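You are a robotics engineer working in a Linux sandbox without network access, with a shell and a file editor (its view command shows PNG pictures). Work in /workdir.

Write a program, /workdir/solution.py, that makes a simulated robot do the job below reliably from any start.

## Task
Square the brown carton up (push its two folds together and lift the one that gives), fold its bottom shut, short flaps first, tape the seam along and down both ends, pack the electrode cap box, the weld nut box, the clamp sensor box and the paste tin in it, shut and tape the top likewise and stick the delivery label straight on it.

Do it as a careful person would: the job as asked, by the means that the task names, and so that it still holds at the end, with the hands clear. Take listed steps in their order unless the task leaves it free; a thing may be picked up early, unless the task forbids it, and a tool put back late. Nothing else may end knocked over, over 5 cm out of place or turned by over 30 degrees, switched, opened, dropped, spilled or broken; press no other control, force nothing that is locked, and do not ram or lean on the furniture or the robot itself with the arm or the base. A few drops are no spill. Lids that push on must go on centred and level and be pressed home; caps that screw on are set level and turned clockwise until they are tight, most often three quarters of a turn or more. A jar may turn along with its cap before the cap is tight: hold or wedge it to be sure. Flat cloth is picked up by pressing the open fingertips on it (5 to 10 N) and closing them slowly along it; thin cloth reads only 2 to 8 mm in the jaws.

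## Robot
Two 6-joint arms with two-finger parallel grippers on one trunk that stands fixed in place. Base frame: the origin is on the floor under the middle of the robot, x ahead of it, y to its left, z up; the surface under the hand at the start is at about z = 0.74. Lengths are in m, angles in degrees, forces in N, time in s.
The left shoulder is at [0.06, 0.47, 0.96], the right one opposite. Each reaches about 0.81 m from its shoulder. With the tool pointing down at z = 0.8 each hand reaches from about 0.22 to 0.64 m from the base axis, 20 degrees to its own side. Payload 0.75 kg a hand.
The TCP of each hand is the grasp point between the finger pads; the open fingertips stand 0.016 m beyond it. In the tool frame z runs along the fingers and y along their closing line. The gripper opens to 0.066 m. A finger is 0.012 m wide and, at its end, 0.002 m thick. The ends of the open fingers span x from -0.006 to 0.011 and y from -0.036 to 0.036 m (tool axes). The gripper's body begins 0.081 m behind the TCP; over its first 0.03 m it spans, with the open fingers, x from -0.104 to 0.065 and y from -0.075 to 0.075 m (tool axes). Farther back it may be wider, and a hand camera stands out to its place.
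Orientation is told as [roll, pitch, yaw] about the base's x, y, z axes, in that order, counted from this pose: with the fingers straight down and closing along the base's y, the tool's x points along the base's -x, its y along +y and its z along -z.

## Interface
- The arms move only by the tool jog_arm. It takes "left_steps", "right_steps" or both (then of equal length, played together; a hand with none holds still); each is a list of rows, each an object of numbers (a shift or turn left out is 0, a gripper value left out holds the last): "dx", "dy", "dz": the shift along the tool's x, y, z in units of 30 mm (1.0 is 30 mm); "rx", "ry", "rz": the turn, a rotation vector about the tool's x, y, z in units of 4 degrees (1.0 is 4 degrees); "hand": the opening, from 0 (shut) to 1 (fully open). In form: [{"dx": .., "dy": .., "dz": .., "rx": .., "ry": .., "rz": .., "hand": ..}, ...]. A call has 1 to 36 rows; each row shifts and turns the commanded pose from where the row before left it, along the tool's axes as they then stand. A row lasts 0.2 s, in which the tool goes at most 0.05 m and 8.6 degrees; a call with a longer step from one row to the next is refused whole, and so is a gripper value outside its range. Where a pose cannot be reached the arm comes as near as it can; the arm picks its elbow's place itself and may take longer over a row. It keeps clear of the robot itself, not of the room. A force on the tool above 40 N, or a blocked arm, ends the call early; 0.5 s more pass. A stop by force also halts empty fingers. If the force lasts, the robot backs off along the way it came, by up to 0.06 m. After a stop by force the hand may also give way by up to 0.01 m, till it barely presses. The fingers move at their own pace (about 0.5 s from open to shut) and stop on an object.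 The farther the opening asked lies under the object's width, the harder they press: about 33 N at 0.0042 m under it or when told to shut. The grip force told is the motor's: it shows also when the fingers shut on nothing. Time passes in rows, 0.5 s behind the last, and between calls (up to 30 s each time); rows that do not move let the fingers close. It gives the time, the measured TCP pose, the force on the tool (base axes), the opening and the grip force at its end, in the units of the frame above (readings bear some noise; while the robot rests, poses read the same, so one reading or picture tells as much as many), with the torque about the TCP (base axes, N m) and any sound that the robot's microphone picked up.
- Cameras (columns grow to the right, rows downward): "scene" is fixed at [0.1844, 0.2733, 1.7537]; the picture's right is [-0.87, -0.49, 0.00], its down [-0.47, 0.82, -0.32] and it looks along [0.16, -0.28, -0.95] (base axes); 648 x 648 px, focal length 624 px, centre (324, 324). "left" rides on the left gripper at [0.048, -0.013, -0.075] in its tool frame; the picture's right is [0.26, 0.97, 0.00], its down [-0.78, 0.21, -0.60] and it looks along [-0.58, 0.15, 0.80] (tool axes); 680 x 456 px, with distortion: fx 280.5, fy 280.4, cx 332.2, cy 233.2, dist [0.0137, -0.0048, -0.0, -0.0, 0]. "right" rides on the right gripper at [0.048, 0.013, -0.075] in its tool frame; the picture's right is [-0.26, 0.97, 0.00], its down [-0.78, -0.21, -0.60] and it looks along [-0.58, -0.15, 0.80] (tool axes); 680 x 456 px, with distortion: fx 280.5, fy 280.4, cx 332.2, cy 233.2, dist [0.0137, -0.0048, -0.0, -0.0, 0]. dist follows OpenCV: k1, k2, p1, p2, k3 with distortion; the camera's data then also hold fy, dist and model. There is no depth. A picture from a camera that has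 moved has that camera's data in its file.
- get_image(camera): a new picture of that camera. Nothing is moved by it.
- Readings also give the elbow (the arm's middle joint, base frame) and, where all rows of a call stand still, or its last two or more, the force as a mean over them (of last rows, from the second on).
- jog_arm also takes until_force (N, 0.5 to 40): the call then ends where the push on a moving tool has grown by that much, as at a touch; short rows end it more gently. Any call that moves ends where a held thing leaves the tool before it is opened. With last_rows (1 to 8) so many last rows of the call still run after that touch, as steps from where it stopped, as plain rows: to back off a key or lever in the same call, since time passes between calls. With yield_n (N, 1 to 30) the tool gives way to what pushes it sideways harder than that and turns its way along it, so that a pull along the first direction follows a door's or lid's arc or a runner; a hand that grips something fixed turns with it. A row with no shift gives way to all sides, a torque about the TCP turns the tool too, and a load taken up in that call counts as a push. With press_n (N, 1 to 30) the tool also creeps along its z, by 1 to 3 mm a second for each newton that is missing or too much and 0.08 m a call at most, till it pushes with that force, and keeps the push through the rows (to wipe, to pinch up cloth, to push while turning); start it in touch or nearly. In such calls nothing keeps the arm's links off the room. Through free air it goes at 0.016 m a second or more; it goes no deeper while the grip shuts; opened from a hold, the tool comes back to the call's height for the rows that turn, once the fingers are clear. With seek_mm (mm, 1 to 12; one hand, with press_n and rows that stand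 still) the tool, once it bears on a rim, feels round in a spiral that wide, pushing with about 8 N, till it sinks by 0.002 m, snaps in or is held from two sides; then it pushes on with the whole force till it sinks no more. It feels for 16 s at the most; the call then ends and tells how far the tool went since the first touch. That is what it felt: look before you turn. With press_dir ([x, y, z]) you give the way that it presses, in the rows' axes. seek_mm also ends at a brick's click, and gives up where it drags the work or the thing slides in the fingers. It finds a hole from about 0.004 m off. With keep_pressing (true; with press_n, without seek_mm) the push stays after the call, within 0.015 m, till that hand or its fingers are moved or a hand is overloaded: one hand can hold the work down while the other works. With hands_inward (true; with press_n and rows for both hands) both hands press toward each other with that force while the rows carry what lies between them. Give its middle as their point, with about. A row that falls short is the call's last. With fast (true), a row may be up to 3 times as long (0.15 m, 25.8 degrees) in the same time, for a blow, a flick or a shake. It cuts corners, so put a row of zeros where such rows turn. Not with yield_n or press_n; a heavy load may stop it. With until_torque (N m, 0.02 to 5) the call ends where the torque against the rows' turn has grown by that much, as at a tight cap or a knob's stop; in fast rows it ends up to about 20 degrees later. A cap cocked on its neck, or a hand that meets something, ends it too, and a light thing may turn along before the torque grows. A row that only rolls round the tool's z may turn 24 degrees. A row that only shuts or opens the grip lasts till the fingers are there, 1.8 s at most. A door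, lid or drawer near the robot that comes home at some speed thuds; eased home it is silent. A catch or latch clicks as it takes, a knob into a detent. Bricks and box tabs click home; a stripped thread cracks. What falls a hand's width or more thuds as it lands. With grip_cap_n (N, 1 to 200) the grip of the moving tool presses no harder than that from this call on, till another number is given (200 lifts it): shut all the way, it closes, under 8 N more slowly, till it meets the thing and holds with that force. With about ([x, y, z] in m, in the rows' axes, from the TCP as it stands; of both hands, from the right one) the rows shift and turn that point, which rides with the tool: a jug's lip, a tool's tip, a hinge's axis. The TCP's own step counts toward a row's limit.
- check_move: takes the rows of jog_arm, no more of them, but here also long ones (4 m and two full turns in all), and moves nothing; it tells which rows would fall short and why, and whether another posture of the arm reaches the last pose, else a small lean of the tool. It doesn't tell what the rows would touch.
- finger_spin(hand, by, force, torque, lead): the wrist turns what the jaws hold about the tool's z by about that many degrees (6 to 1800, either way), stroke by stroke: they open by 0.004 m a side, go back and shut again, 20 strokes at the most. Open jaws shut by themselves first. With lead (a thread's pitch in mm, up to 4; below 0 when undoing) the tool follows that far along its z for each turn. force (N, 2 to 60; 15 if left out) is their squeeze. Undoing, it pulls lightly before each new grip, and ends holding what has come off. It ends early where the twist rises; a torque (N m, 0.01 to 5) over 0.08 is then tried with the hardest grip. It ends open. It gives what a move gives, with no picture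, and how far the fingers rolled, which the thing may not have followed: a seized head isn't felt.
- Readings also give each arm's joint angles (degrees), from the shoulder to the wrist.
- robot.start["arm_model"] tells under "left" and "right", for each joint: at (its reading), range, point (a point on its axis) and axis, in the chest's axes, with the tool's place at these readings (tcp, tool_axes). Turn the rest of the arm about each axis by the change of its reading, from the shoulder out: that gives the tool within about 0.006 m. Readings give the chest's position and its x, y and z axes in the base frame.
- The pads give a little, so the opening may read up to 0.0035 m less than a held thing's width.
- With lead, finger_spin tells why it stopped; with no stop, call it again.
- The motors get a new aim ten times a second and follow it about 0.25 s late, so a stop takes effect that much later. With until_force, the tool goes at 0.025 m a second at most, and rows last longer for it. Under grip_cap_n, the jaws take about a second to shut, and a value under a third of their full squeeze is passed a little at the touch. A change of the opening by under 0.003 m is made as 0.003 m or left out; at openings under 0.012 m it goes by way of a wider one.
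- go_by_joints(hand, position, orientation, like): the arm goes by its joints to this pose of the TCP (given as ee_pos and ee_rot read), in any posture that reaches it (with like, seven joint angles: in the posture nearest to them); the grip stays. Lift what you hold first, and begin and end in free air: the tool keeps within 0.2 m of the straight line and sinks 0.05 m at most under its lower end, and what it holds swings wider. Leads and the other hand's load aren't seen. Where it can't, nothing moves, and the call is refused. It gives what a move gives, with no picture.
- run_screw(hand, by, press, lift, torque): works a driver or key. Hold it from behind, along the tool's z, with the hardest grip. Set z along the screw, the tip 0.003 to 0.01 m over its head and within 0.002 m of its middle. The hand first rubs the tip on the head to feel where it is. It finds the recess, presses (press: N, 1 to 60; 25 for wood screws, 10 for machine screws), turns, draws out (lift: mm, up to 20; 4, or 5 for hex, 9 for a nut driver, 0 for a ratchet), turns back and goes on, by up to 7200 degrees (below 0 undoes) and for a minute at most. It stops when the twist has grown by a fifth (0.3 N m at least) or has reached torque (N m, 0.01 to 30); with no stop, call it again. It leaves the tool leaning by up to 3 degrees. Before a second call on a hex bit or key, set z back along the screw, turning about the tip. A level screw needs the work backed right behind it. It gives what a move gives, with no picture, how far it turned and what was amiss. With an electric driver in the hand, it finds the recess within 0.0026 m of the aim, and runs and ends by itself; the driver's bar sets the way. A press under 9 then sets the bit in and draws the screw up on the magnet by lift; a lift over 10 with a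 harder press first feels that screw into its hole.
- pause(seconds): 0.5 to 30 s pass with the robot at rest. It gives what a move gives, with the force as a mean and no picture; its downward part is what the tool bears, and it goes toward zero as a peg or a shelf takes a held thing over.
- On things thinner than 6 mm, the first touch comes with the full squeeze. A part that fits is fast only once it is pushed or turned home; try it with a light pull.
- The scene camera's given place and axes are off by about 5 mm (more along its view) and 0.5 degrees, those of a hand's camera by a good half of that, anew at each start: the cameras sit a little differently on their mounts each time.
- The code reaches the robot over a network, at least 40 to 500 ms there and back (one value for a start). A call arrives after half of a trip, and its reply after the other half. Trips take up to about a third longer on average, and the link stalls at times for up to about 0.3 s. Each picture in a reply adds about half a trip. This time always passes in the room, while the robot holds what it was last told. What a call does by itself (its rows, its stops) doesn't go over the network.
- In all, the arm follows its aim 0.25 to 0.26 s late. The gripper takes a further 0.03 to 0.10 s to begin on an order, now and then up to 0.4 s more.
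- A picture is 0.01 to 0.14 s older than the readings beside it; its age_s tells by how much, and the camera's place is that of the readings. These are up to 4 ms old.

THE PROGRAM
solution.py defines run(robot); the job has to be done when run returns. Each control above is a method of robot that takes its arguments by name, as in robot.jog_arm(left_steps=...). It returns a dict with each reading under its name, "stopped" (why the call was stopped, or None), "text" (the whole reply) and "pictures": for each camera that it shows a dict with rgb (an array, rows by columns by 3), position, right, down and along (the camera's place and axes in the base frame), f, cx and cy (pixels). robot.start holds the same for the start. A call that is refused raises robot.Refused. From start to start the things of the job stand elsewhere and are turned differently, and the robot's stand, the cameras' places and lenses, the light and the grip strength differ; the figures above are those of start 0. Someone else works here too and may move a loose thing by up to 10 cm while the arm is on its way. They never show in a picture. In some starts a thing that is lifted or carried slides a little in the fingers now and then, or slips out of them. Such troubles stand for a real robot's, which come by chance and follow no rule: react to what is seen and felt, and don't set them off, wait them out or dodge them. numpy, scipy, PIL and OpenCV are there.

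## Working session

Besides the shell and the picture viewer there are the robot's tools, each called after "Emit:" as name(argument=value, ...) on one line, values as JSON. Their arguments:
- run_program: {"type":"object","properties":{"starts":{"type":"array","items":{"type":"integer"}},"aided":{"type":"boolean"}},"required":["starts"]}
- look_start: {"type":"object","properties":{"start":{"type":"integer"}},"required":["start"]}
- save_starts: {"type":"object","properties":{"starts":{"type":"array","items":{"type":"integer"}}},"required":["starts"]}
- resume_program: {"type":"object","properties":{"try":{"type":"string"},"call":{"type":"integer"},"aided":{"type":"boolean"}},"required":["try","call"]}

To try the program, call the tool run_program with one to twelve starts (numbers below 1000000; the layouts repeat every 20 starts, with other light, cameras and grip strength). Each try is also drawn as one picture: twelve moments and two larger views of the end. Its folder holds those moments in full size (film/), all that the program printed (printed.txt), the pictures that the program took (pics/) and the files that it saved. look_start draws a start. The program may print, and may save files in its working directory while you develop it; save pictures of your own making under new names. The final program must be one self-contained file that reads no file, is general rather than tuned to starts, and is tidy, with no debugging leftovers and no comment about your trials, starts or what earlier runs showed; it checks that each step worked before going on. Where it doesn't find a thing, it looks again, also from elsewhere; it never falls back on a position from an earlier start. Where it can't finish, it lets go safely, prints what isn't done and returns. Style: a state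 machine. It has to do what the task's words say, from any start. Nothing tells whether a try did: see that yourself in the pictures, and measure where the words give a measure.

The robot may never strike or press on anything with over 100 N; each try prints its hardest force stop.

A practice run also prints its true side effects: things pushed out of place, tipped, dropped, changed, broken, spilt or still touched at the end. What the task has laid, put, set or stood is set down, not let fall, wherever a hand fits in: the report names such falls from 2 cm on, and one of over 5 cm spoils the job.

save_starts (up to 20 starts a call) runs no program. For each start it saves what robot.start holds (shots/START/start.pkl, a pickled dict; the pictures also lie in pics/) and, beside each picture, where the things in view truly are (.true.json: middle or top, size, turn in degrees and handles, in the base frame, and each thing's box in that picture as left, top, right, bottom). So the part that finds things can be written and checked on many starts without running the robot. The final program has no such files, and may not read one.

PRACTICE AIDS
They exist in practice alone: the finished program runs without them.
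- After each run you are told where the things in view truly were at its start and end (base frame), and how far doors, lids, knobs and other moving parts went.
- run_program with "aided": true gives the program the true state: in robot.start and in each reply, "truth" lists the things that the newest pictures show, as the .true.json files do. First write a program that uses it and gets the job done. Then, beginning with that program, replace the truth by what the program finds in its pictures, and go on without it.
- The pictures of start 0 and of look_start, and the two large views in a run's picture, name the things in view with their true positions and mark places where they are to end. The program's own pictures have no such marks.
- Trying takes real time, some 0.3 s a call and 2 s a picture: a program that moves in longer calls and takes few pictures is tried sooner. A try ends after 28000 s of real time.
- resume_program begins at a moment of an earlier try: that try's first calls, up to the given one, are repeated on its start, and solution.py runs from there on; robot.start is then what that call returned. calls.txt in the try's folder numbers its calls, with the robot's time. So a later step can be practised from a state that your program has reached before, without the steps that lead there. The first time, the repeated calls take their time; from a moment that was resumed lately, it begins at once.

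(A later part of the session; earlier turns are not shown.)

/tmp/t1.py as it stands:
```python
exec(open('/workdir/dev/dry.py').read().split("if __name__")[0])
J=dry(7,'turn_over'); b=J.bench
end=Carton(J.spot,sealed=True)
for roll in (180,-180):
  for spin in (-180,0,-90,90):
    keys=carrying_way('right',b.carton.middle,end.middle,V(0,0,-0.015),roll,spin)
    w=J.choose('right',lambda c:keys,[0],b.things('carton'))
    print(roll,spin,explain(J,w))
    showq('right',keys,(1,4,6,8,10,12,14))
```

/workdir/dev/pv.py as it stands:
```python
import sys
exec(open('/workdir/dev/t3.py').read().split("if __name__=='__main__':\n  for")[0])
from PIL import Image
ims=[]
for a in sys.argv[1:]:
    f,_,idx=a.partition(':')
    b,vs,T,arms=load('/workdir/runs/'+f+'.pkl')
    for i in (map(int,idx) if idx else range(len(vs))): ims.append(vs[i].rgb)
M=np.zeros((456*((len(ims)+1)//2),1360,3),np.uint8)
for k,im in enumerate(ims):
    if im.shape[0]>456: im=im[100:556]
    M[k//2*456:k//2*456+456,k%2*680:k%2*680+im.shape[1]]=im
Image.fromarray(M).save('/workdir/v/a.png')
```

```bash
cd /workdir; cat src/40_fit.py; cat src/30_views.py
```

```text
# ---------------------------------------------------------------- fitting shapes to pictures

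TABLE_MIDDLE = vec(0.42, -0.1)
HUES = {"card": vec(0.18, -0.19), "orange": vec(0.42, -0.36), "green": vec(-0.4, -0.16), "blue": vec(-0.35, 0.38),
        "yellow": vec(0.1, -0.55), "red": vec(0.85, 0.05), "tape": vec(0.4, -0.7)}


def tones(view):
    """Logarithms of red over green, blue over green and green for each pixel."""
    red, green, blue = cv2.split(np.log(cv2.GaussianBlur(view.rgb.astype(np.float32), (0, 0), 0.7) + 2))
    return np.dstack([red - green, blue - green, green])


def table_tone(views):
    """The tone in which a camera shows the bare table."""
    places = np.mgrid[0.2:0.62:0.015, -0.7:0.55:0.015, TABLE:TABLE + 1].reshape(3, -1).T
    seen = []
    for view in views:
        pixels = view.pixels(places)
        columns, rows = pixels[view.shows(pixels) & (view.depths(places) > 0.05)].round().astype(int).T
        seen.append(tones(view)[rows, columns])
    seen = np.vstack(seen)
    seen = seen[seen[:, 2] > np.percentile(seen[:, 2], 90) - 0.5]
    tone = np.median(seen, 0)
    for radius in (0.12, 0.06, 0.04):
        tone = np.median(seen[np.linalg.norm(seen[:, :2] - tone[:2], axis=1) < radius], 0)
    return tone


def likeness(view, colour):
    """For each pixel: 1 where it has that colour, -1 where it has not, 0 where a dark part of the robot may hide it."""
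    if colour not in view.maps:
        tone = tones(view) - view.table
        chroma, light = tone[..., :2], tone[..., 2]
        dark = (light < -0.6) & (chroma[..., 1] > -0.07) & (np.abs(chroma[..., 0]) < 0.2) | (light < -2.0)
        if colour == "white":
            table = np.exp(view.table[2] + vec(view.table[0], 0, view.table[1]))
            level = (view.rgb / table).astype(np.float32)
            like = np.clip(5 * (np.minimum(level[..., 2], 1.15 * level[..., 0]) - 1.15), -5, 1.5)
        elif colour == "gun":
            like = np.maximum(likeness(view, "red"), likeness(view, "tape"))
            like[(chroma[..., 0] > 0.4) & (chroma[..., 1] < 0.1)] = 1
        else:
            hue = HUES[colour]
            along, across = chroma @ hue / (hue @ hue), np.abs(chroma @ vec(-hue[1], hue[0])) / (hue @ hue)
            least = 0.7 if colour == "orange" else 0.5
            like = np.clip((along - least) / 0.25, -1, np.clip((0.2 + 0.25 * along - across) / 0.06, -1, 1))
            like[dark | (along > 2.6) & (colour == "card")] = 0
        view.maps[colour] = like.astype(np.float32)
    return view.maps[colour]


def sample(image, pixels):
    pixels = pixels.astype(np.float32)
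    return cv2.remap(image, pixels[..., 0], pixels[..., 1], cv2.INTER_LINEAR)


def silhouette(pieces, size):
    """A mask of the convex hulls of some sets of pixels."""
    mask = np.zeros(size[::-1], np.uint8)
    for pixels in pieces:
        cv2.fillConvexPoly(mask, cv2.convexHull(np.round(16 * np.clip(pixels, -1e4, 1e4)).astype(np.int32)), 1, shift=4)
    return mask


def coverage(view, colour, pieces):
    """The area of some convex pieces that shows in a colour, less the area that does not."""
    mask = silhouette([view.pixels(piece) for piece in pieces if view.depths(piece).min() > 0.02], view.size)
    return float((likeness(view, colour) * mask).sum() * (view.depths(np.vstack(pieces)).mean() / view.focal[0]) ** 2)


def search(view, colour, shape, around, radius, yaws, border=None, cell=0.0025):
    """The best match of a level shape within `radius` of a place: (x, y, yaw) and its merit, 1 at the most.

    The shape has `colour` inside, and round it another one or, if given, that of `border`.
    """
    base = np.vstack(shape(vec(*around[:2], 0)))
    height = base[:, 2].mean()

    def footprint(points):
        rays = points - view.pose.p
        return ((view.pose.p + rays * (height - view.pose.p[2]) / rays[:, 2:])[:, :2] - around[:2]) / cell

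    if view.pose.p[2] < base[:, 2].max() + max(0.05, np.ptp(base[:, 2])):
        return None, -np.inf
    half = int(1.1 * np.linalg.norm(footprint(base), axis=1).max()) + 7
    steps = np.arange(-half - int(radius / cell), half + int(radius / cell) + 1) * cell
    ground = np.stack([*np.meshgrid(around[0] + steps, around[1] + steps), np.full((len(steps),) * 2, height)], -1)
    pixels = np.where(view.depths(ground)[..., None] > 0.03, view.pixels(ground), -9)
    within = sample(likeness(view, colour), pixels)
    if colour == "white":
        within = np.clip(cv2.morphologyEx(within, cv2.MORPH_CLOSE, np.ones((3, 3))), -1, 1)
    beside = -within if border is None else sample(likeness(view, border), pixels)
    best = (None, -np.inf)
    for yaw in yaws:
        inside = silhouette([footprint(piece) + half for piece in shape(vec(*around[:2], yaw))], (2 * half + 1,) * 2)
        ring = cv2.dilate(inside, np.ones((9, 9) if border is None else (5, 5))) - inside
        merits = sum(cv2.matchTemplate(image, (part / (2 * part.sum())).astype(np.float32), cv2.TM_CCORR)
                     for image, part in ((within, inside), (beside, ring)))
        _, merit, _, (column, row) = cv2.minMaxLoc(merits)
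        if merit > best[1]:
            best = (vec(*ground[row + half, column + half, :2], yaw), merit)
    return best


def outline(view, pieces):
    """Points on the outline of some convex pieces, as mixtures of their corners, and the outward normals there."""
    first = np.cumsum([0] + [len(piece) for piece in pieces])
    ahead = [i for i, piece in enumerate(pieces) if view.depths(piece).min() > 0.02]
    corners = view.pixels(np.vstack(pieces))
    mixtures, normals = [np.zeros((0, first[-1]))], [np.zeros((0, 2))]
    for i in ahead:
        hull = first[i] + cv2.convexHull(corners[first[i]:first[i + 1]].astype(np.float32), returnPoints=False).ravel()
        for a, b in zip(hull, np.roll(hull, -1)):
            edge = corners[b] - corners[a]
            count = min(int(norm(edge) / 4 + 0.6), 60)
            mixture = np.zeros((count, first[-1]))
            mixture[:, b] = (np.arange(count) + 0.5) / max(count, 1)
            mixture[:, a] = 1 - mixture[:, b]
            mixtures.append(mixture)
            normals.append(np.tile(vec(edge[1], -edge[0]) / max(norm(edge), 1e-9), (count, 1)))
    mixtures, normals = np.vstack(mixtures), np.vstack(normals)
    pixels = view.pixels(mixtures @ np.vstack(pieces))
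    mixtures, normals, pixels = (part[view.shows(pixels, 8)] for part in (mixtures, normals, pixels))
    if len(pixels):
        mask = silhouette([corners[first[i]:first[i + 1]] for i in ahead], view.size)
        free = ~sample(mask, pixels[:, None] + normals[:, None] * vec(2, 4, 6)[:, None]).any(1)
        mixtures, normals = mixtures[free], normals[free]
    return mixtures, normals


def edge_offsets(like, pixels, normals, reach):
    """How far along each normal the nearest strong step from 1 to -1 lies, and whether there is one."""
    steps = np.arange(-np.ceil(reach.max()) - 4, np.ceil(reach.max()) + 4.1, 0.5)
    profiles = sample(like, pixels[:, None] + normals[:, None] * steps[:, None])
    kernel = np.r_[np.ones(5), 0, -np.ones(5)] / 5
    drops = cv2.filter2D(profiles, -1, kernel[None].astype(np.float32))
    peaks = (drops >= np.roll(drops, 1, 1)) & (drops >= np.roll(drops, -1, 1)) & (drops > 1.1)
    peaks &= np.abs(steps) <= reach[:, None]
    best = np.argmax(peaks * (drops + 1 - np.abs(steps) / reach[:, None]), 1)
    near = np.maximum(drops - 0.8 * drops[np.arange(len(best)), best, None], 0) * (np.abs(steps - steps[best, None]) < 2)
    return (near * steps).sum(1) / np.maximum(near.sum(1), 1e-9), peaks.any(1)


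def fit(views, colour, shape, guess, spread, reach=0.015):
    """Adjust a shape's values till its outline lies on the edges in the views.

    `shape(values)` gives convex pieces as arrays of corners; `spread` tells how far each value may be off.
    Gives the values and, for each view, the share of the unhidden outline that agrees.
    """
    guess, spread = np.array(guess, float), np.array(spread, float)
    change, shares = np.zeros(len(guess)), np.zeros(len(views))
    for limit in np.geomspace(reach, 0.003, 6):
        values = guess + spread * change
        pieces = shape(values)
        corners = np.vstack(pieces)
        moved = [np.vstack(shape(values + 0.01 * step)) for step in np.diag(spread)]
        slopes, misses = [np.zeros((0, len(guess)))], [np.zeros(0)]
        for i, view in enumerate(views):
            mixtures, normals = outline(view, pieces)
            shares[i] = 0
            if len(normals) < 8:
                continue
            like = likeness(view, colour)
            pixels = view.pixels(mixtures @ corners)
            scale = view.depths(mixtures @ corners) / view.focal[0]
            offsets, found = edge_offsets(like, pixels, normals, np.maximum(limit / scale, 2))
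            sides = sample(like, pixels[:, None] + normals[:, None] * vec(-3, 3)[:, None])
            shares[i] = found.sum() / max(np.sum(found | (np.abs(sides).min(1) > 0.3)), len(found) / 3)
            if shares[i] > 0.4:
                slope = [((view.pixels(mixtures @ shifted) - pixels) * normals).sum(1) for shifted in moved]
                slopes.append((100 * np.array(slope) * scale).T[found])
                misses.append((offsets * scale)[found])
        slopes, misses, step = np.vstack(slopes), np.concatenate(misses), np.zeros(len(guess))
        for _ in range(6):
            weights = 1 / (0.002 ** 2 + (limit / 4) ** 2) / (1 + ((misses - slopes @ step) / (limit / 3)) ** 2)
            step = np.linalg.solve(slopes.T * weights @ slopes + np.eye(len(guess)), slopes.T * weights @ misses - change)
        change += step
    return guess + spread * change, shares


def locate(views, colour, shape, known, yaws, least, border=None, reach=0.006):
    """(x, y, yaw) of a level shape, at the place that the views bear out best; None if they do not show it.

    A shape with a `known` place is looked for there first, and then round about it.
    """
    if known is not None:
        place, shares = fit(views, colour, shape, known, (0.01, 0.01, 8), reach)
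        if shares.max() > 0.8:
            return place
    best = (0.6, None)
    for view in views:
        guess, merit = search(view, colour, shape, *((TABLE_MIDDLE, 0.6) if known is None else (known, 0.22)), yaws, border)
        if merit > least / 2:
            guess, merit = search(view, colour, shape, guess, np.ptp(np.vstack(shape(guess)), axis=0).max() / 2, yaws, border)
        if merit > least:
            place, shares = fit(views, colour, shape, guess, (0.01, 0.01, 8), reach)
            best = max(best, (shares[shares > 0.55].sum(), place), key=lambda found: found[0])
        if best[0] > 0.75 * min(len(views), 4):
            break
    return best[1]


# ---------------------------------------------------------------- cameras and their calibration

CAMERAS = ("left", "right", "scene")
CAMERA_ON_TOOL = {side: Pose((0.048, s * 0.013, -0.075), axes_zx((-0.58, -s * 0.15, 0.80), vec(-s * 0.26, 0.97, 0)))
                  for side, s in SIDES.items()}
ARM_SPREAD = [1.0, 0.6, 0.6, 3.0, 2.0, 3.0] + [0.003] * 3
MOUNT_SPREAD = {camera: [0.007] * 3 + [0.6] * 3 if camera == "scene" else [0.003] * 3 + [0.3] * 3 for camera in CAMERAS}
WOBBLE = [0.0005] * 3 + [0.06] * 3


class View:
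    """A picture freed of distortion. Its pose has x to the right, y downward and z along the line of sight."""

    def __init__(self, camera, picture, angles=None):
        self.camera, self.angles = camera, angles
        self.focal = vec(picture["f"], picture.get("fy", picture["f"]))
        self.centre = vec(picture["cx"], picture["cy"]) - 0.5
        self.rgb = np.ascontiguousarray(picture["rgb"])
        if "dist" in picture:
            lens = np.column_stack([np.diag([*self.focal, 0])[:, :2], [*self.centre, 1]])
            self.rgb = cv2.undistort(self.rgb, lens, np.array(picture["dist"], float))
        self.size = np.array(self.rgb.shape[1::-1])
        self.told = self.pose = Pose(picture["position"], axes_zx(picture["along"], np.array(picture["right"])))
        self.table, self.maps = None, {}

    def correct(self, errors):
        """Allow for six joint zeros, the shift of the shoulder, and the shift and turn of the camera on its mount."""
        self.pose = self.told @ Pose(errors[9:12], turn(errors[12:]))
        if self.angles is not None:
            read, true = forward(self.camera, self.angles), forward(self.camera, self.angles + errors[:6])
            self.pose = true @ read.inverse() @ self.pose + errors[6:9]

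    def depths(self, points):
        return (points - self.pose.p) @ self.pose.R[:, 2]

    def pixels(self, points):
        local = (points - self.pose.p) @ self.pose.R
        return self.centre + self.focal * local[..., :2] / np.maximum(local[..., 2:], 0.01)

    def rays(self, pixels):
        flat = (np.asarray(pixels, float) - self.centre) / self.focal
        rays = np.concatenate([flat, np.ones_like(flat[..., :1])], -1) @ self.pose.R.T
        return rays / np.linalg.norm(rays, axis=-1, keepdims=True)

    def on_level(self, pixels, z):
        """Where the pixels' rays meet the level plane at height z."""
        rays = self.rays(pixels)
        return self.pose.p + rays * (z - self.pose.p[2]) / np.minimum(rays[..., 2:], -1e-3)

    def shows(self, pixels, border=4):
        return np.all((pixels > border) & (pixels < self.size - 1 - border), axis=-1)


def features(view):
    grey = cv2.cvtColor(view.rgb, cv2.COLOR_RGB2GRAY)
    lit = cv2.GaussianBlur(grey, (0, 0), 6) > 0.4 * np.percentile(grey, 85)
    mask = cv2.erode(lit.astype(np.uint8), np.ones((5, 5)))
    spots, looks = cv2.SIFT_create(2500, contrastThreshold=0.02).detectAndCompute(grey, mask)
    if looks is None:
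        return np.zeros((0, 2)), np.zeros((0, 128), np.float32)
    return np.array([spot.pt for spot in spots]) - 0.25, np.sqrt(looks / looks.sum(1, keepdims=True))


def meeting_point(origins, rays):
    """The point nearest to some rays, and how widely they fan out."""
    across = np.eye(3) - rays[:, :, None] * rays[:, None, :]
    total = across.sum(0)
    return np.linalg.solve(total + 1e-9 * np.eye(3), np.einsum("nij,nj->i", across, origins)), np.linalg.eigvalsh(total)[0]


def landmarks(views):
    """Spots seen in several views: their places, and rows of (view, landmark, column, row) for each sighting."""
    found = [features(view) for view in views]
    links = []
    first = np.cumsum([0] + [len(pixels) for pixels, _ in found])
    for i, j in zip(*np.triu_indices(len(views), 1)):
        if min(len(found[i][0]), len(found[j][0])) < 12:
            continue
        pairs = np.array([(a.queryIdx, a.trainIdx) for a, b in cv2.BFMatcher().knnMatch(found[i][1], found[j][1], k=2)
                          if a.distance < 0.75 * b.distance])
        if len(pairs) >= 12:
            flat = [(found[k][0][pairs[:, n]] - views[k].centre) / views[k].focal for n, k in enumerate((i, j))]
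            agree = cv2.findEssentialMat(*flat, np.eye(3), cv2.RANSAC, 0.999, 1 / 280)[1]
            if agree is not None and agree.sum() >= 12:
                links += list(pairs[agree.ravel() > 0] + first[[i, j]])
    links = np.array(links, int).reshape(-1, 2)
    groups = connected_components(sparse.coo_matrix((np.ones(len(links)), links.T), shape=(first[-1],) * 2))[1]
    owners = np.repeat(np.arange(len(views)), np.diff(first))
    pixels = np.vstack([pixels for pixels, _ in found])
    places, sightings = [], []
    for group in np.flatnonzero(np.bincount(groups) >= 2):
        members = np.flatnonzero(groups == group)
        seen = [(views[owners[m]], pixels[m]) for m in members]
        place, fan = meeting_point(np.array([v.pose.p for v, _ in seen]), np.array([v.rays(px) for v, px in seen]))
        if (len(set(owners[members])) == len(members) and fan > 0.02 and norm(place - (0.5, 0, 0.85)) < 0.7
                and all(norm(v.pixels(place) - px) < 0.15 * v.focal[0] for v, px in seen)):
            sightings += [(owners[m], len(places), *pixels[m]) for m in members]
            places.append(place)
    return np.array(places).reshape(-1, 3), np.array(sightings).reshape(-1, 4)


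def adjust(views, places, sightings, pinned=()):
    """Fit the arms' errors and the cameras' mounts so that all views agree on the landmarks.

    The heights of the `pinned` landmarks are known. Sets the views' poses; gives a row of errors for each
    of CAMERAS, the landmarks' places and, for each view, how many of its sightings agree.
    """
    seer, mark = sightings[:, :2].astype(int).T
    owner = np.array([CAMERAS.index(view.camera) for view in views])
    focal, centre = np.array([v.focal for v in views])[seer], np.array([v.centre for v in views])[seer]
    loose = np.full(places.shape, 0.3)
    loose[list(pinned), 2] = 0.002
    spread = np.concatenate([*(ARM_SPREAD + MOUNT_SPREAD[camera] for camera in CAMERAS), WOBBLE * len(views), loose.ravel()])
    state = np.zeros(len(spread))
    errors = state[:45].reshape(-1, 15)
    wobble = state[45:-places.size].reshape(-1, 6)
    drift = state[-places.size:].reshape(-1, 3)
    columns = np.hstack([15 * owner[seer, None] + np.arange(15), 45 + 6 * seer[:, None] + np.arange(6),
                         45 + wobble.size + 3 * mark[:, None] + np.arange(3)])
    for tolerance in np.geomspace(20, 0.6, 18):
        effects = np.zeros((len(views), 6, 21))
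        for view, own, shaken, effect in zip(views, errors[owner], wobble, effects):
            view.correct(own + np.r_[np.zeros(9), shaken])
            effect[:, 9:] = np.tile(np.kron(np.diag([1, np.pi / 180]), view.pose.R), 2)
            if view.angles is not None:
                _, points, axes = chain(view.camera, view.angles + own[:6])
                effect[:, :6] = np.radians(np.hstack([np.cross(axes, view.pose.p - points), axes]).T)
                effect[:3, 6:9] = np.eye(3)
        axes = np.array([view.pose.R.T for view in views])[seer]
        offset = (places + drift)[mark] - np.array([view.pose.p for view in views])[seer]
        local = np.einsum("nij,nj->ni", axes, offset)
        depth = np.maximum(local[:, 2:], 0.05)
        miss = centre + focal * local[:, :2] / depth - sightings[:, 2:]
        by_place = (axes[:, :2] - (local[:, :2] / depth)[:, :, None] * axes[:, 2:]) * (focal / depth)[:, :, None]
        by_pose = np.concatenate([-by_place, np.cross(by_place, offset[:, None])], 2)
        weight = 2 / np.sqrt(1 + (miss ** 2).sum(1) / tolerance ** 2)
        slopes = np.concatenate([by_pose @ effects[seer], by_place], 2) * weight[:, None, None]
        system = sparse.csr_matrix((slopes.ravel(), np.repeat(columns, 2, 0).ravel(), np.arange(0, slopes.size + 1, 24)),
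                                   shape=(miss.size, len(state)))
        state -= spsolve((system.T @ system + sparse.diags(spread ** -2)).tocsc(),
                         system.T @ (miss * weight[:, None]).ravel() + state / spread ** 2)
    agreeing = np.linalg.norm(miss, axis=1) < 1
    sure = np.bincount(mark, agreeing) >= np.maximum(np.bincount(mark) - 1, 3)
    return errors, np.where(sure[:, None], places + drift, np.nan), np.bincount(seer, agreeing)
```

```bash
cd /workdir; python dev/pv.py 112_start0/grip_193 112_start9/grip_210 112_start11/grip_177 112_start16/grip_204 112_start18/grip_190 112_start6/$(ls runs/112_start6 | grep grip_ | head -1 | sed s/.pkl//); cat dev/t3.py | head -30; grep "grip ok" runs/112_start*/log.txt | cut -c1-100 | head -40
```

```text
exec(open('/workdir/dev/t1.py').read().split("if __name__")[0])
def load(f):
    vs,c,d,T,arms,gun=pickle.load(open(f,'rb'))
    for v in vs: v.rgb=cv2.imdecode(v.rgb,1)
    b=Bench(None,None); b.carton,b.doubts,b.gun=c,d,gun
    return b,vs,T,arms
if __name__=='__main__':
  for f in sys.argv[1:]:
    b,vs,T,arms=load(f); c=b.carton
    ok=b.find_carton(vs); print(f.split('/')[-2][4:],ok,np.round((b.carton.place-c.place)*(1000,1000,1),1),b.carton.flaps.round())
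runs/112_start11/log.txt:   #202 t438 grip ok [-6,0,1] [-1.  26.3 -1.7]
runs/112_start11/log.txt:   #232 t500 grip ok [-7,1,0] [-0.9 27.8 -1.7]
runs/112_start11/log.txt:   #262 t561 grip ok [-12,0,-13] [-1.7 30.4 -1.8]
runs/112_start11/log.txt:   #292 t623 grip ok [-5,1,-3] [-0.9 21.8 -1.3]
runs/112_start11/log.txt:   #322 t684 grip ok [-5,1,-3] [-1.1 26.2 -1.5]
runs/112_start12/log.txt:   #253 t550 grip ok [-1,0,-1] [-0.1  2.   0.1]
runs/112_start12/log.txt:   #257 t556 grip ok [2,-1,0] [-0.4  2.9  0.8]
runs/112_start12/log.txt:   #579 t1210 grip ok [-3,0,-1] [-0.1  4.7  0. ]
runs/112_start12/log.txt:   #583 t1216 grip ok [0,-2,0] [-0.3  5.4  0.5]
runs/112_start14/log.txt:   #212 t539 grip ok [-6,-1,0] [-0.1 28.9 -1.1]
runs/112_start14/log.txt:   #217 t545 grip ok [-4,1,-2] [ 0.2 10.8 -1.2]
runs/112_start14/log.txt:   #220 t548 grip ok [-5,1,-4] [-0.3  8.1 -1.3]
runs/112_start14/log.txt:   #223 t551 grip ok [-4,1,-4] [-0.1  3.9 -1.3]
runs/112_start14/log.txt:   #228 t559 grip ok [-4,-1,-2] [ 1.8  2.8 -0.9]
runs/112_start14/log.txt:   #491 t1225 grip ok [-11,-1,5] [-0.  46.3 -0.3]
runs/112_start14/log.txt:   #496 t1231 grip ok [-9,0,1] [ 0.4 17.7 -1.1]
runs/112_start14/log.txt:   #499 t1234 grip ok [-9,1,1] [ 0.1  5.1 -1.4]
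runs/112_start14/log.txt:   #501 t1234 grip ok [-9,1,1] [ 0.1  5.1 -1.4]
runs/112_start14/log.txt:   #506 t1243 grip ok [-9,-2,1] [ 1.2  4.9 -0.4]
runs/112_start19/log.txt:   #329 t707 grip ok [-6,0,-2] [-0.8 19.  -1.2]
runs/112_start19/log.txt:   #334 t711 grip ok [-9,1,-2] [-0.7 23.2 -1.2]
runs/112_start19/log.txt:   #337 t713 grip ok [2,2,-3] [-0.2  4.2 -1. ]
runs/112_start19/log.txt:   #339 t713 grip ok [2,1,-3] [-0.4  4.2 -1.1]
runs/112_start19/log.txt:   #344 t720 grip ok [-5,-3,1] [ 1.1  3.1 -1.1]
runs/112_start2/log.txt:   #190 t407 grip ok [2,0,1] [-0.5  0.9 -1.2]
runs/112_start2/log.txt:   #194 t413 grip ok [0,-1,1] [ 0.  -0.2  0.4]
runs/112_start6/log.txt:   #195 t443 grip ok [-8,0,0] [ 0.2 28.1 -0.8]
runs/112_start6/log.txt:   #200 t448 grip ok [-9,0,3] [-0.2  9.7  1.5]
runs/112_start6/log.txt:   #228 t505 grip ok [-8,1,-3] [-0.1 33.5 -1.1]
runs/112_start6/log.txt:   #233 t509 grip ok [-7,0,2] [-0.2  9.8  1.3]
runs/112_start6/log.txt:   #236 t510 grip ok [-8,1,1] [-0.7 10.   2.4]
runs/112_start6/log.txt:   #239 t512 grip ok [-7,-1,0] [-0.7  4.   2.1]
runs/112_start6/log.txt:   #244 t519 grip ok [-7,-2,2] [-0.   1.4 -0.3]
runs/112_start6/log.txt:   #563 t1198 grip ok [-6,1,3] [ 0.5 42.2 -1. ]
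runs/112_start6/log.txt:   #568 t1203 grip ok [-10,0,5] [ 0.3 16.2 -1.8]
runs/112_start6/log.txt:   #571 t1205 grip ok [-7,-1,2] [-1.   4.9  2.2]
runs/112_start6/log.txt:   #573 t1205 grip ok [-7,-1,3] [-0.8  4.5  2.1]
runs/112_start6/log.txt:   #578 t1212 grip ok [-8,-2,3] [ 1.1  2.5 -0.1]
```

View /workdir/v/a.png

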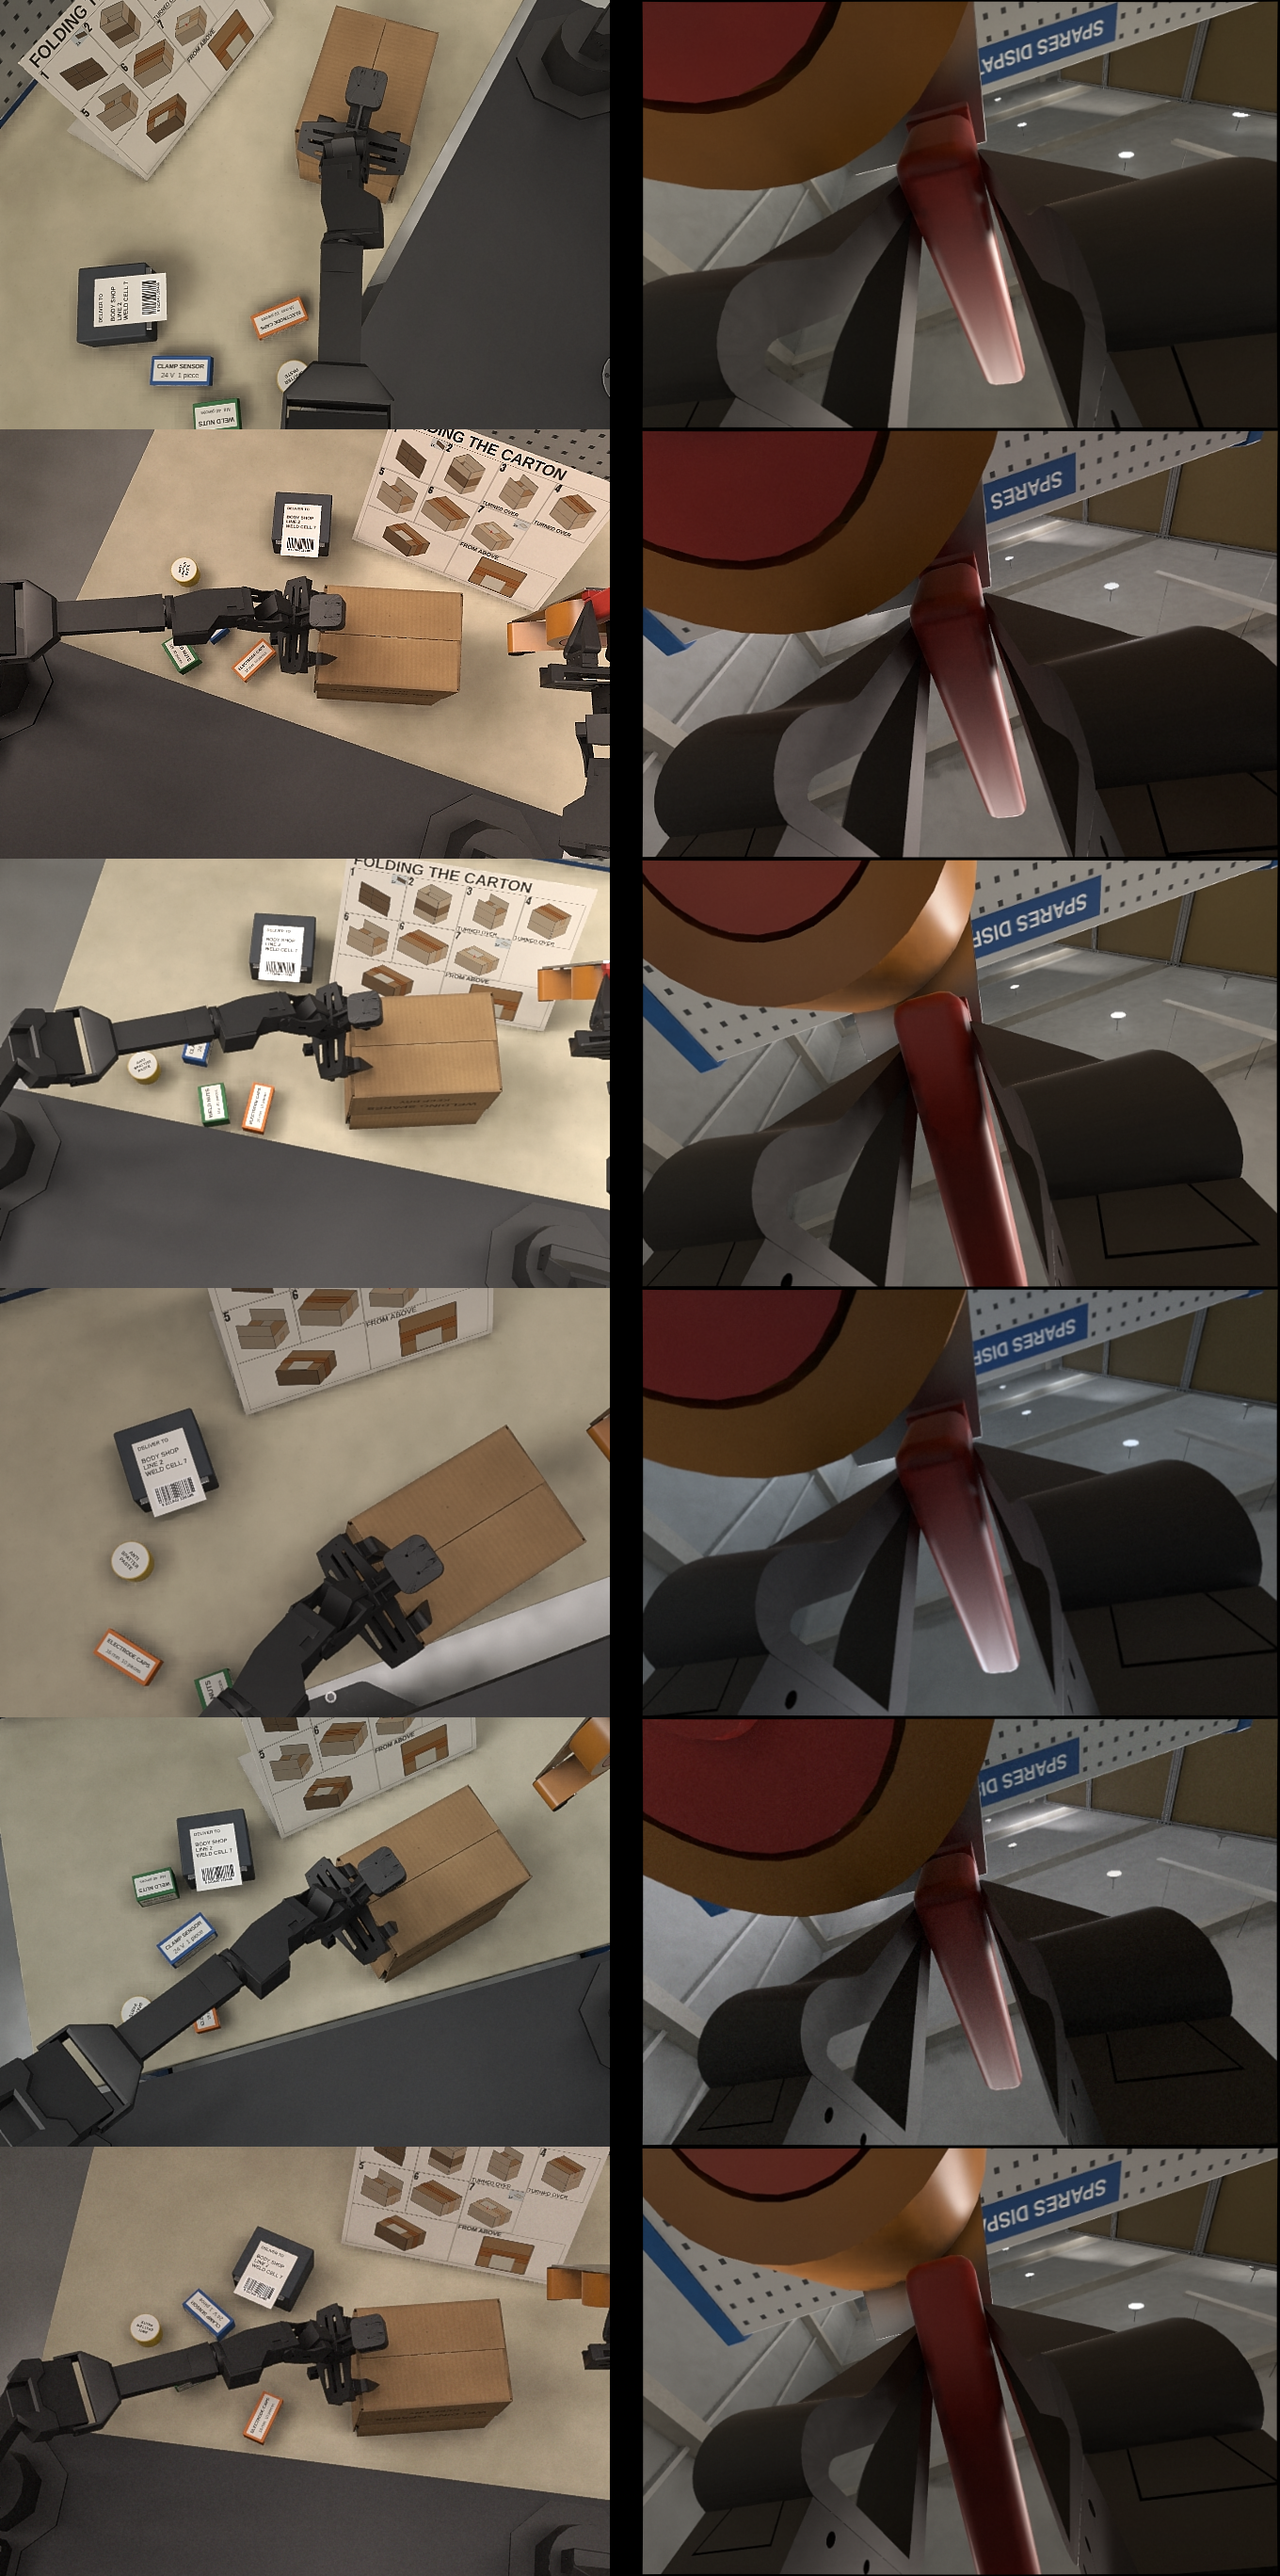

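```bash
cd /workdir; wc -l src/*.py; cat src/60_bench.py
```

```text
   136 src/10_math.py
   151 src/15_solids.py
    72 src/16_things.py
   453 src/20_arms.py
   146 src/30_views.py
   203 src/40_fit.py
   228 src/50_ways.py
   183 src/60_bench.py
   160 src/65_hands.py
   731 src/70_job.py
  2463 total


# ---------------------------------------------------------------- what lies on the bench

class Bench:
    """What the cameras have shown of the things on the table."""

    def __init__(self, robot, arms):
        self.robot, self.arms = robot, arms
        self.errors, self.tones = {}, {}
        self.carton = self.gun = self.label = None
        self.items = packing_list()
        self.fixtures, self.feeder, self.doubts = [BACK_WALL], [], []

    def picture(self, camera):
        picture = self.robot.get_image(camera=camera)["pictures"][camera]
        view = View(camera, picture, self.arms[camera].angles if camera in SIDES else None)
        if self.errors:
            view.correct(self.errors[camera])
            view.table = self.tones[camera]
        return view

    def pictures(self, *cameras):
        return [self.picture(camera) for camera in ("scene", *cameras)]

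    def calibrate(self, views):
        """Find the errors of the arms and cameras from overlapping views. Gives the landmarks seen."""
        places, sightings = landmarks(views)
        if len(places) < 100:
            raise Failed("the pictures have too little in common")
        errors, places, agreeing = adjust(views, places, sightings)
        self.errors = dict(zip(CAMERAS, errors))
        for camera in CAMERAS:
            own = [view for view in views if view.camera == camera]
            self.tones[camera] = table_tone(own)
            for view in own:
                view.table = self.tones[camera]
        for side in SIDES:
            self.arms[side].recalibrate(self.errors[side][:6], self.errors[side][6:9])
        return places[~np.isnan(places[:, 0])]

    def things(self, *without):
        """The solids of all that stands on the table."""
        solids = self.fixtures + self.feeder
        if "items" not in without:
            solids += [item.solid() for item in self.items if item.pose and item not in without]
        if self.carton and "carton" not in without:
            solids += self.carton.solids()
        if self.gun and "gun" not in without:
            solids += [part.moved(self.gun) for part in GUN_PARTS]
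        if self.label and "label" not in without:
            solids.append(Solid(self.label, LABEL_SIZE))
        return solids

    def dropped(self, thing, pose):
        """Note that a thing has fallen from a pose, and is to be looked for under it."""
        if isinstance(thing, Item):
            thing.pose = thing.resting(place_of(pose))
        else:
            self.gun = gun_resting(place_of(pose))

    def find_leaflet(self, spots):
        """The leaning leaflet, as the plane on which most of the high landmarks lie."""
        spots = spots[(spots[:, 2] > TABLE + 0.09) & (spots[:, 2] < TABLE + 0.28) & (spots[:, 0] > 0.4) & (spots[:, 1] < 0.15)]
        best = (0, None, None)
        for yaw in range(-30, 31, 2):
            R = turn(yaw * Z) @ turn(LEAFLET_LEAN * Y)
            local = (spots - TABLE * Z) @ R
            near = np.abs(local[:, 0] - local[:, :1]) < 0.005
            if len(spots) and near.sum(1).max() > best[0]:
                best = (near.sum(1).max(), R, local[near[near.sum(1).argmax()]])
        count, R, local = best
        if count < 15:
            return False
        depth, (low, high) = np.median(local[:, 0]), np.percentile(local[:, 1], (2, 98))
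        slack = max(LEAFLET_WIDTH - (high - low), 0.02) * 0.6
        foot = Pose(TABLE * Z + level((0, 0, 0), heading(R[:, 0]))(depth / cosd(LEAFLET_LEAN) * X), R)
        self.fixtures.append(span((0, 0.2), (low - slack, high + slack), (0, LEAFLET_HEIGHT)).moved(foot))
        return True

    def find_item(self, item, views):
        place = locate(views, "white", item.label, place_of(item.pose), [0] if item.round else range(0, 180, 10), 0.1, item.colour)
        if place is not None:
            item.pose = item.resting(place)
        return place is not None

    def find_gun(self, views):
        place = locate(views, "red", lambda place: gun_pieces(gun_resting(place)), place_of(self.gun), range(0, 360, 8), 0.5, reach=0.012)
        if place is not None:
            self.gun = gun_resting(place)
        return place is not None

    def find_label(self, views):
        place = locate(views, "white", lambda place: [Solid(label_resting(place), LABEL_SIZE).corners()], place_of(self.label),
                       range(-90, 90, 6), 0.6)
        if place is not None:
            self.label = label_resting(place)
            self.feeder = [FEEDER.moved(self.label)]
        return place is not None

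    def find_flat_carton(self, views):
        flat = Carton((0, 0, 0), lying=True, spread=FLAT)
        place = locate(views, "card", lambda place: flat.changed(place=place).pieces(), self.carton and self.carton.place,
                       range(-60, 61, 4), 0.5, reach=0.012)
        if place is not None:
            self.carton = flat.changed(place=place)
        return place is not None

    def expect(self, carton, *otherwise):
        """Note how the carton should be after a move, and how else it may be till it is seen again."""
        self.carton, self.doubts = carton, list(otherwise)

    def find_carton(self, views):
        """Fit each shape that the carton may have, and keep the one that covers most card and least else."""
        def fitted(carton, place):
            def shaped(values):
                return carton.changed(place=values[:3], spread=values[3], flaps=values[4:])

            doubt = [0.01, 0.01, 4, 0.5 if carton.sealed else 6] + [0.1 if carton.lying else 6] * 4
            values, shares = fit(views, "card", lambda values: shaped(values).pieces(), [*place, carton.spread, *carton.flaps], doubt, 0.02)
            return np.sort(shares)[-2:].mean(), shaped(values)

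        def searched(carton):
            yaws = carton.place[2] + np.arange(-40, 41, 5)
            place, _ = search(views[0], "card", lambda place: carton.changed(place=place).pieces(), carton.place, 0.16, yaws, cell=0.004)
            return carton.place if place is None else place

        guesses = [self.carton] + self.doubts
        found = [fitted(guess, guess.place) for guess in guesses]
        if max(share for share, _ in found) < 0.85:
            found += [fitted(guess, searched(guess)) for guess in guesses]
        share, carton = max(found, key=lambda option: sum(coverage(view, "card", option[1].pieces()) for view in views))
        if share > 0.6:
            self.expect(carton)
        return share > 0.6

    def find_grip(self, views, grip):
        """The right tool's pose in the axes of the gun that it holds, which was `grip`; None if the views do not show it."""
        def shifted(values):
            return grip @ Pose(values[:3], turn(values[3:]))

        def pieces(values):
            return gun_pieces(self.arms.right.pose @ shifted(values).inverse(), True)

        found = [fit(views, "gun", pieces, (0, 0, 0, 0, droop, 0), (0.005, 0.002, 0.003, 1, 5, 1.5), 0.02) for droop in (0, 14, 28, 42)]
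        values, shares = max(found, key=lambda option: sum(coverage(view, "gun", pieces(option[0])) for view in views))
        return shifted(values) if shares.max() > 0.6 else None

    def find_label_grip(self, views, grip):
        """The left tool's pose in the axes of the label that it holds, which was `grip`; None if the views do not show it."""
        def slid(values):
            return Pose(LABEL_PINCH + (*values[:2], 0), turn(values[2] * Z)) @ Pose(-LABEL_PINCH)

        def pieces(values):
            label = tipped(self.arms.left.pose @ grip.inverse() @ slid(values), values[3]) @ Pose(R=turn(values[4] * X))
            return [Solid(label, LABEL_SIZE).corners()]

        found = [fit(views, "white", pieces, (0, 0, twist, 3, 0), (0.006, 0.006, 8, 8, 3)) for twist in (0, -15, 15, -30, 30)]
        values, shares = max(found, key=lambda option: sum(coverage(view, "white", pieces(option[0])) for view in views))
        print('   label in hand', values, shares)
        return slid(values).inverse() @ grip if shares.max() > 0.6 else None

    def find_stuck_label(self, views, place):
        """The pose of the label that was laid at `place` on the carton, or None."""
        found = locate(views, "white", lambda spot: [Solid(level((*spot[:2], place.p[2]), spot[2]), LABEL_SIZE).corners()],
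                       place_of(place), range(0, 180, 6), 0.6)
        return None if found is None else level((*found[:2], place.p[2]), wrap(found[2] - heading(place.R[:, 0]), 180) + heading(place.R[:, 0]))

    def untaped(self, views):
        """The parts of the seam and the end walls that, in all views which face them, look like the card beside them."""
        def contrast(view, point, normal):
            spots = self.carton.pose(point + np.outer(np.r_[-0.012:0.0121:0.004, -0.06:-0.039:0.005, 0.04:0.061:0.005], X))
            pixels = view.pixels(spots)
            if not view.shows(pixels).all() or unit(view.pose.p - spots[0]) @ self.carton.pose.R @ normal < 0.2:
                return 0
            strip, *flanks = (np.median(part, 0) for part in np.split(sample(tones(view), pixels[None])[0], (7, 12)))
            return min(norm((strip - flank) * (1, 1, 0.4)) for flank in flanks)

        stations = {"seam": [(vec(0, y, HALF_HEIGHT), Z) for y in np.linspace(-0.105, 0.105, 8)],
                    **{side + " end": [(vec(0, -s * HALF_LENGTH, HALF_HEIGHT - depth), -s * Y) for depth in (0.015, 0.035)]
                       for side, s in SIDES.items()}}
        print({part: [[round(contrast(view, *station),2) for view in views] for station in stations[part]] for part in stations})
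        return [part for part in stations if any(max(contrast(view, *station) for view in views) < 0.12 for station in stations[part])]
```

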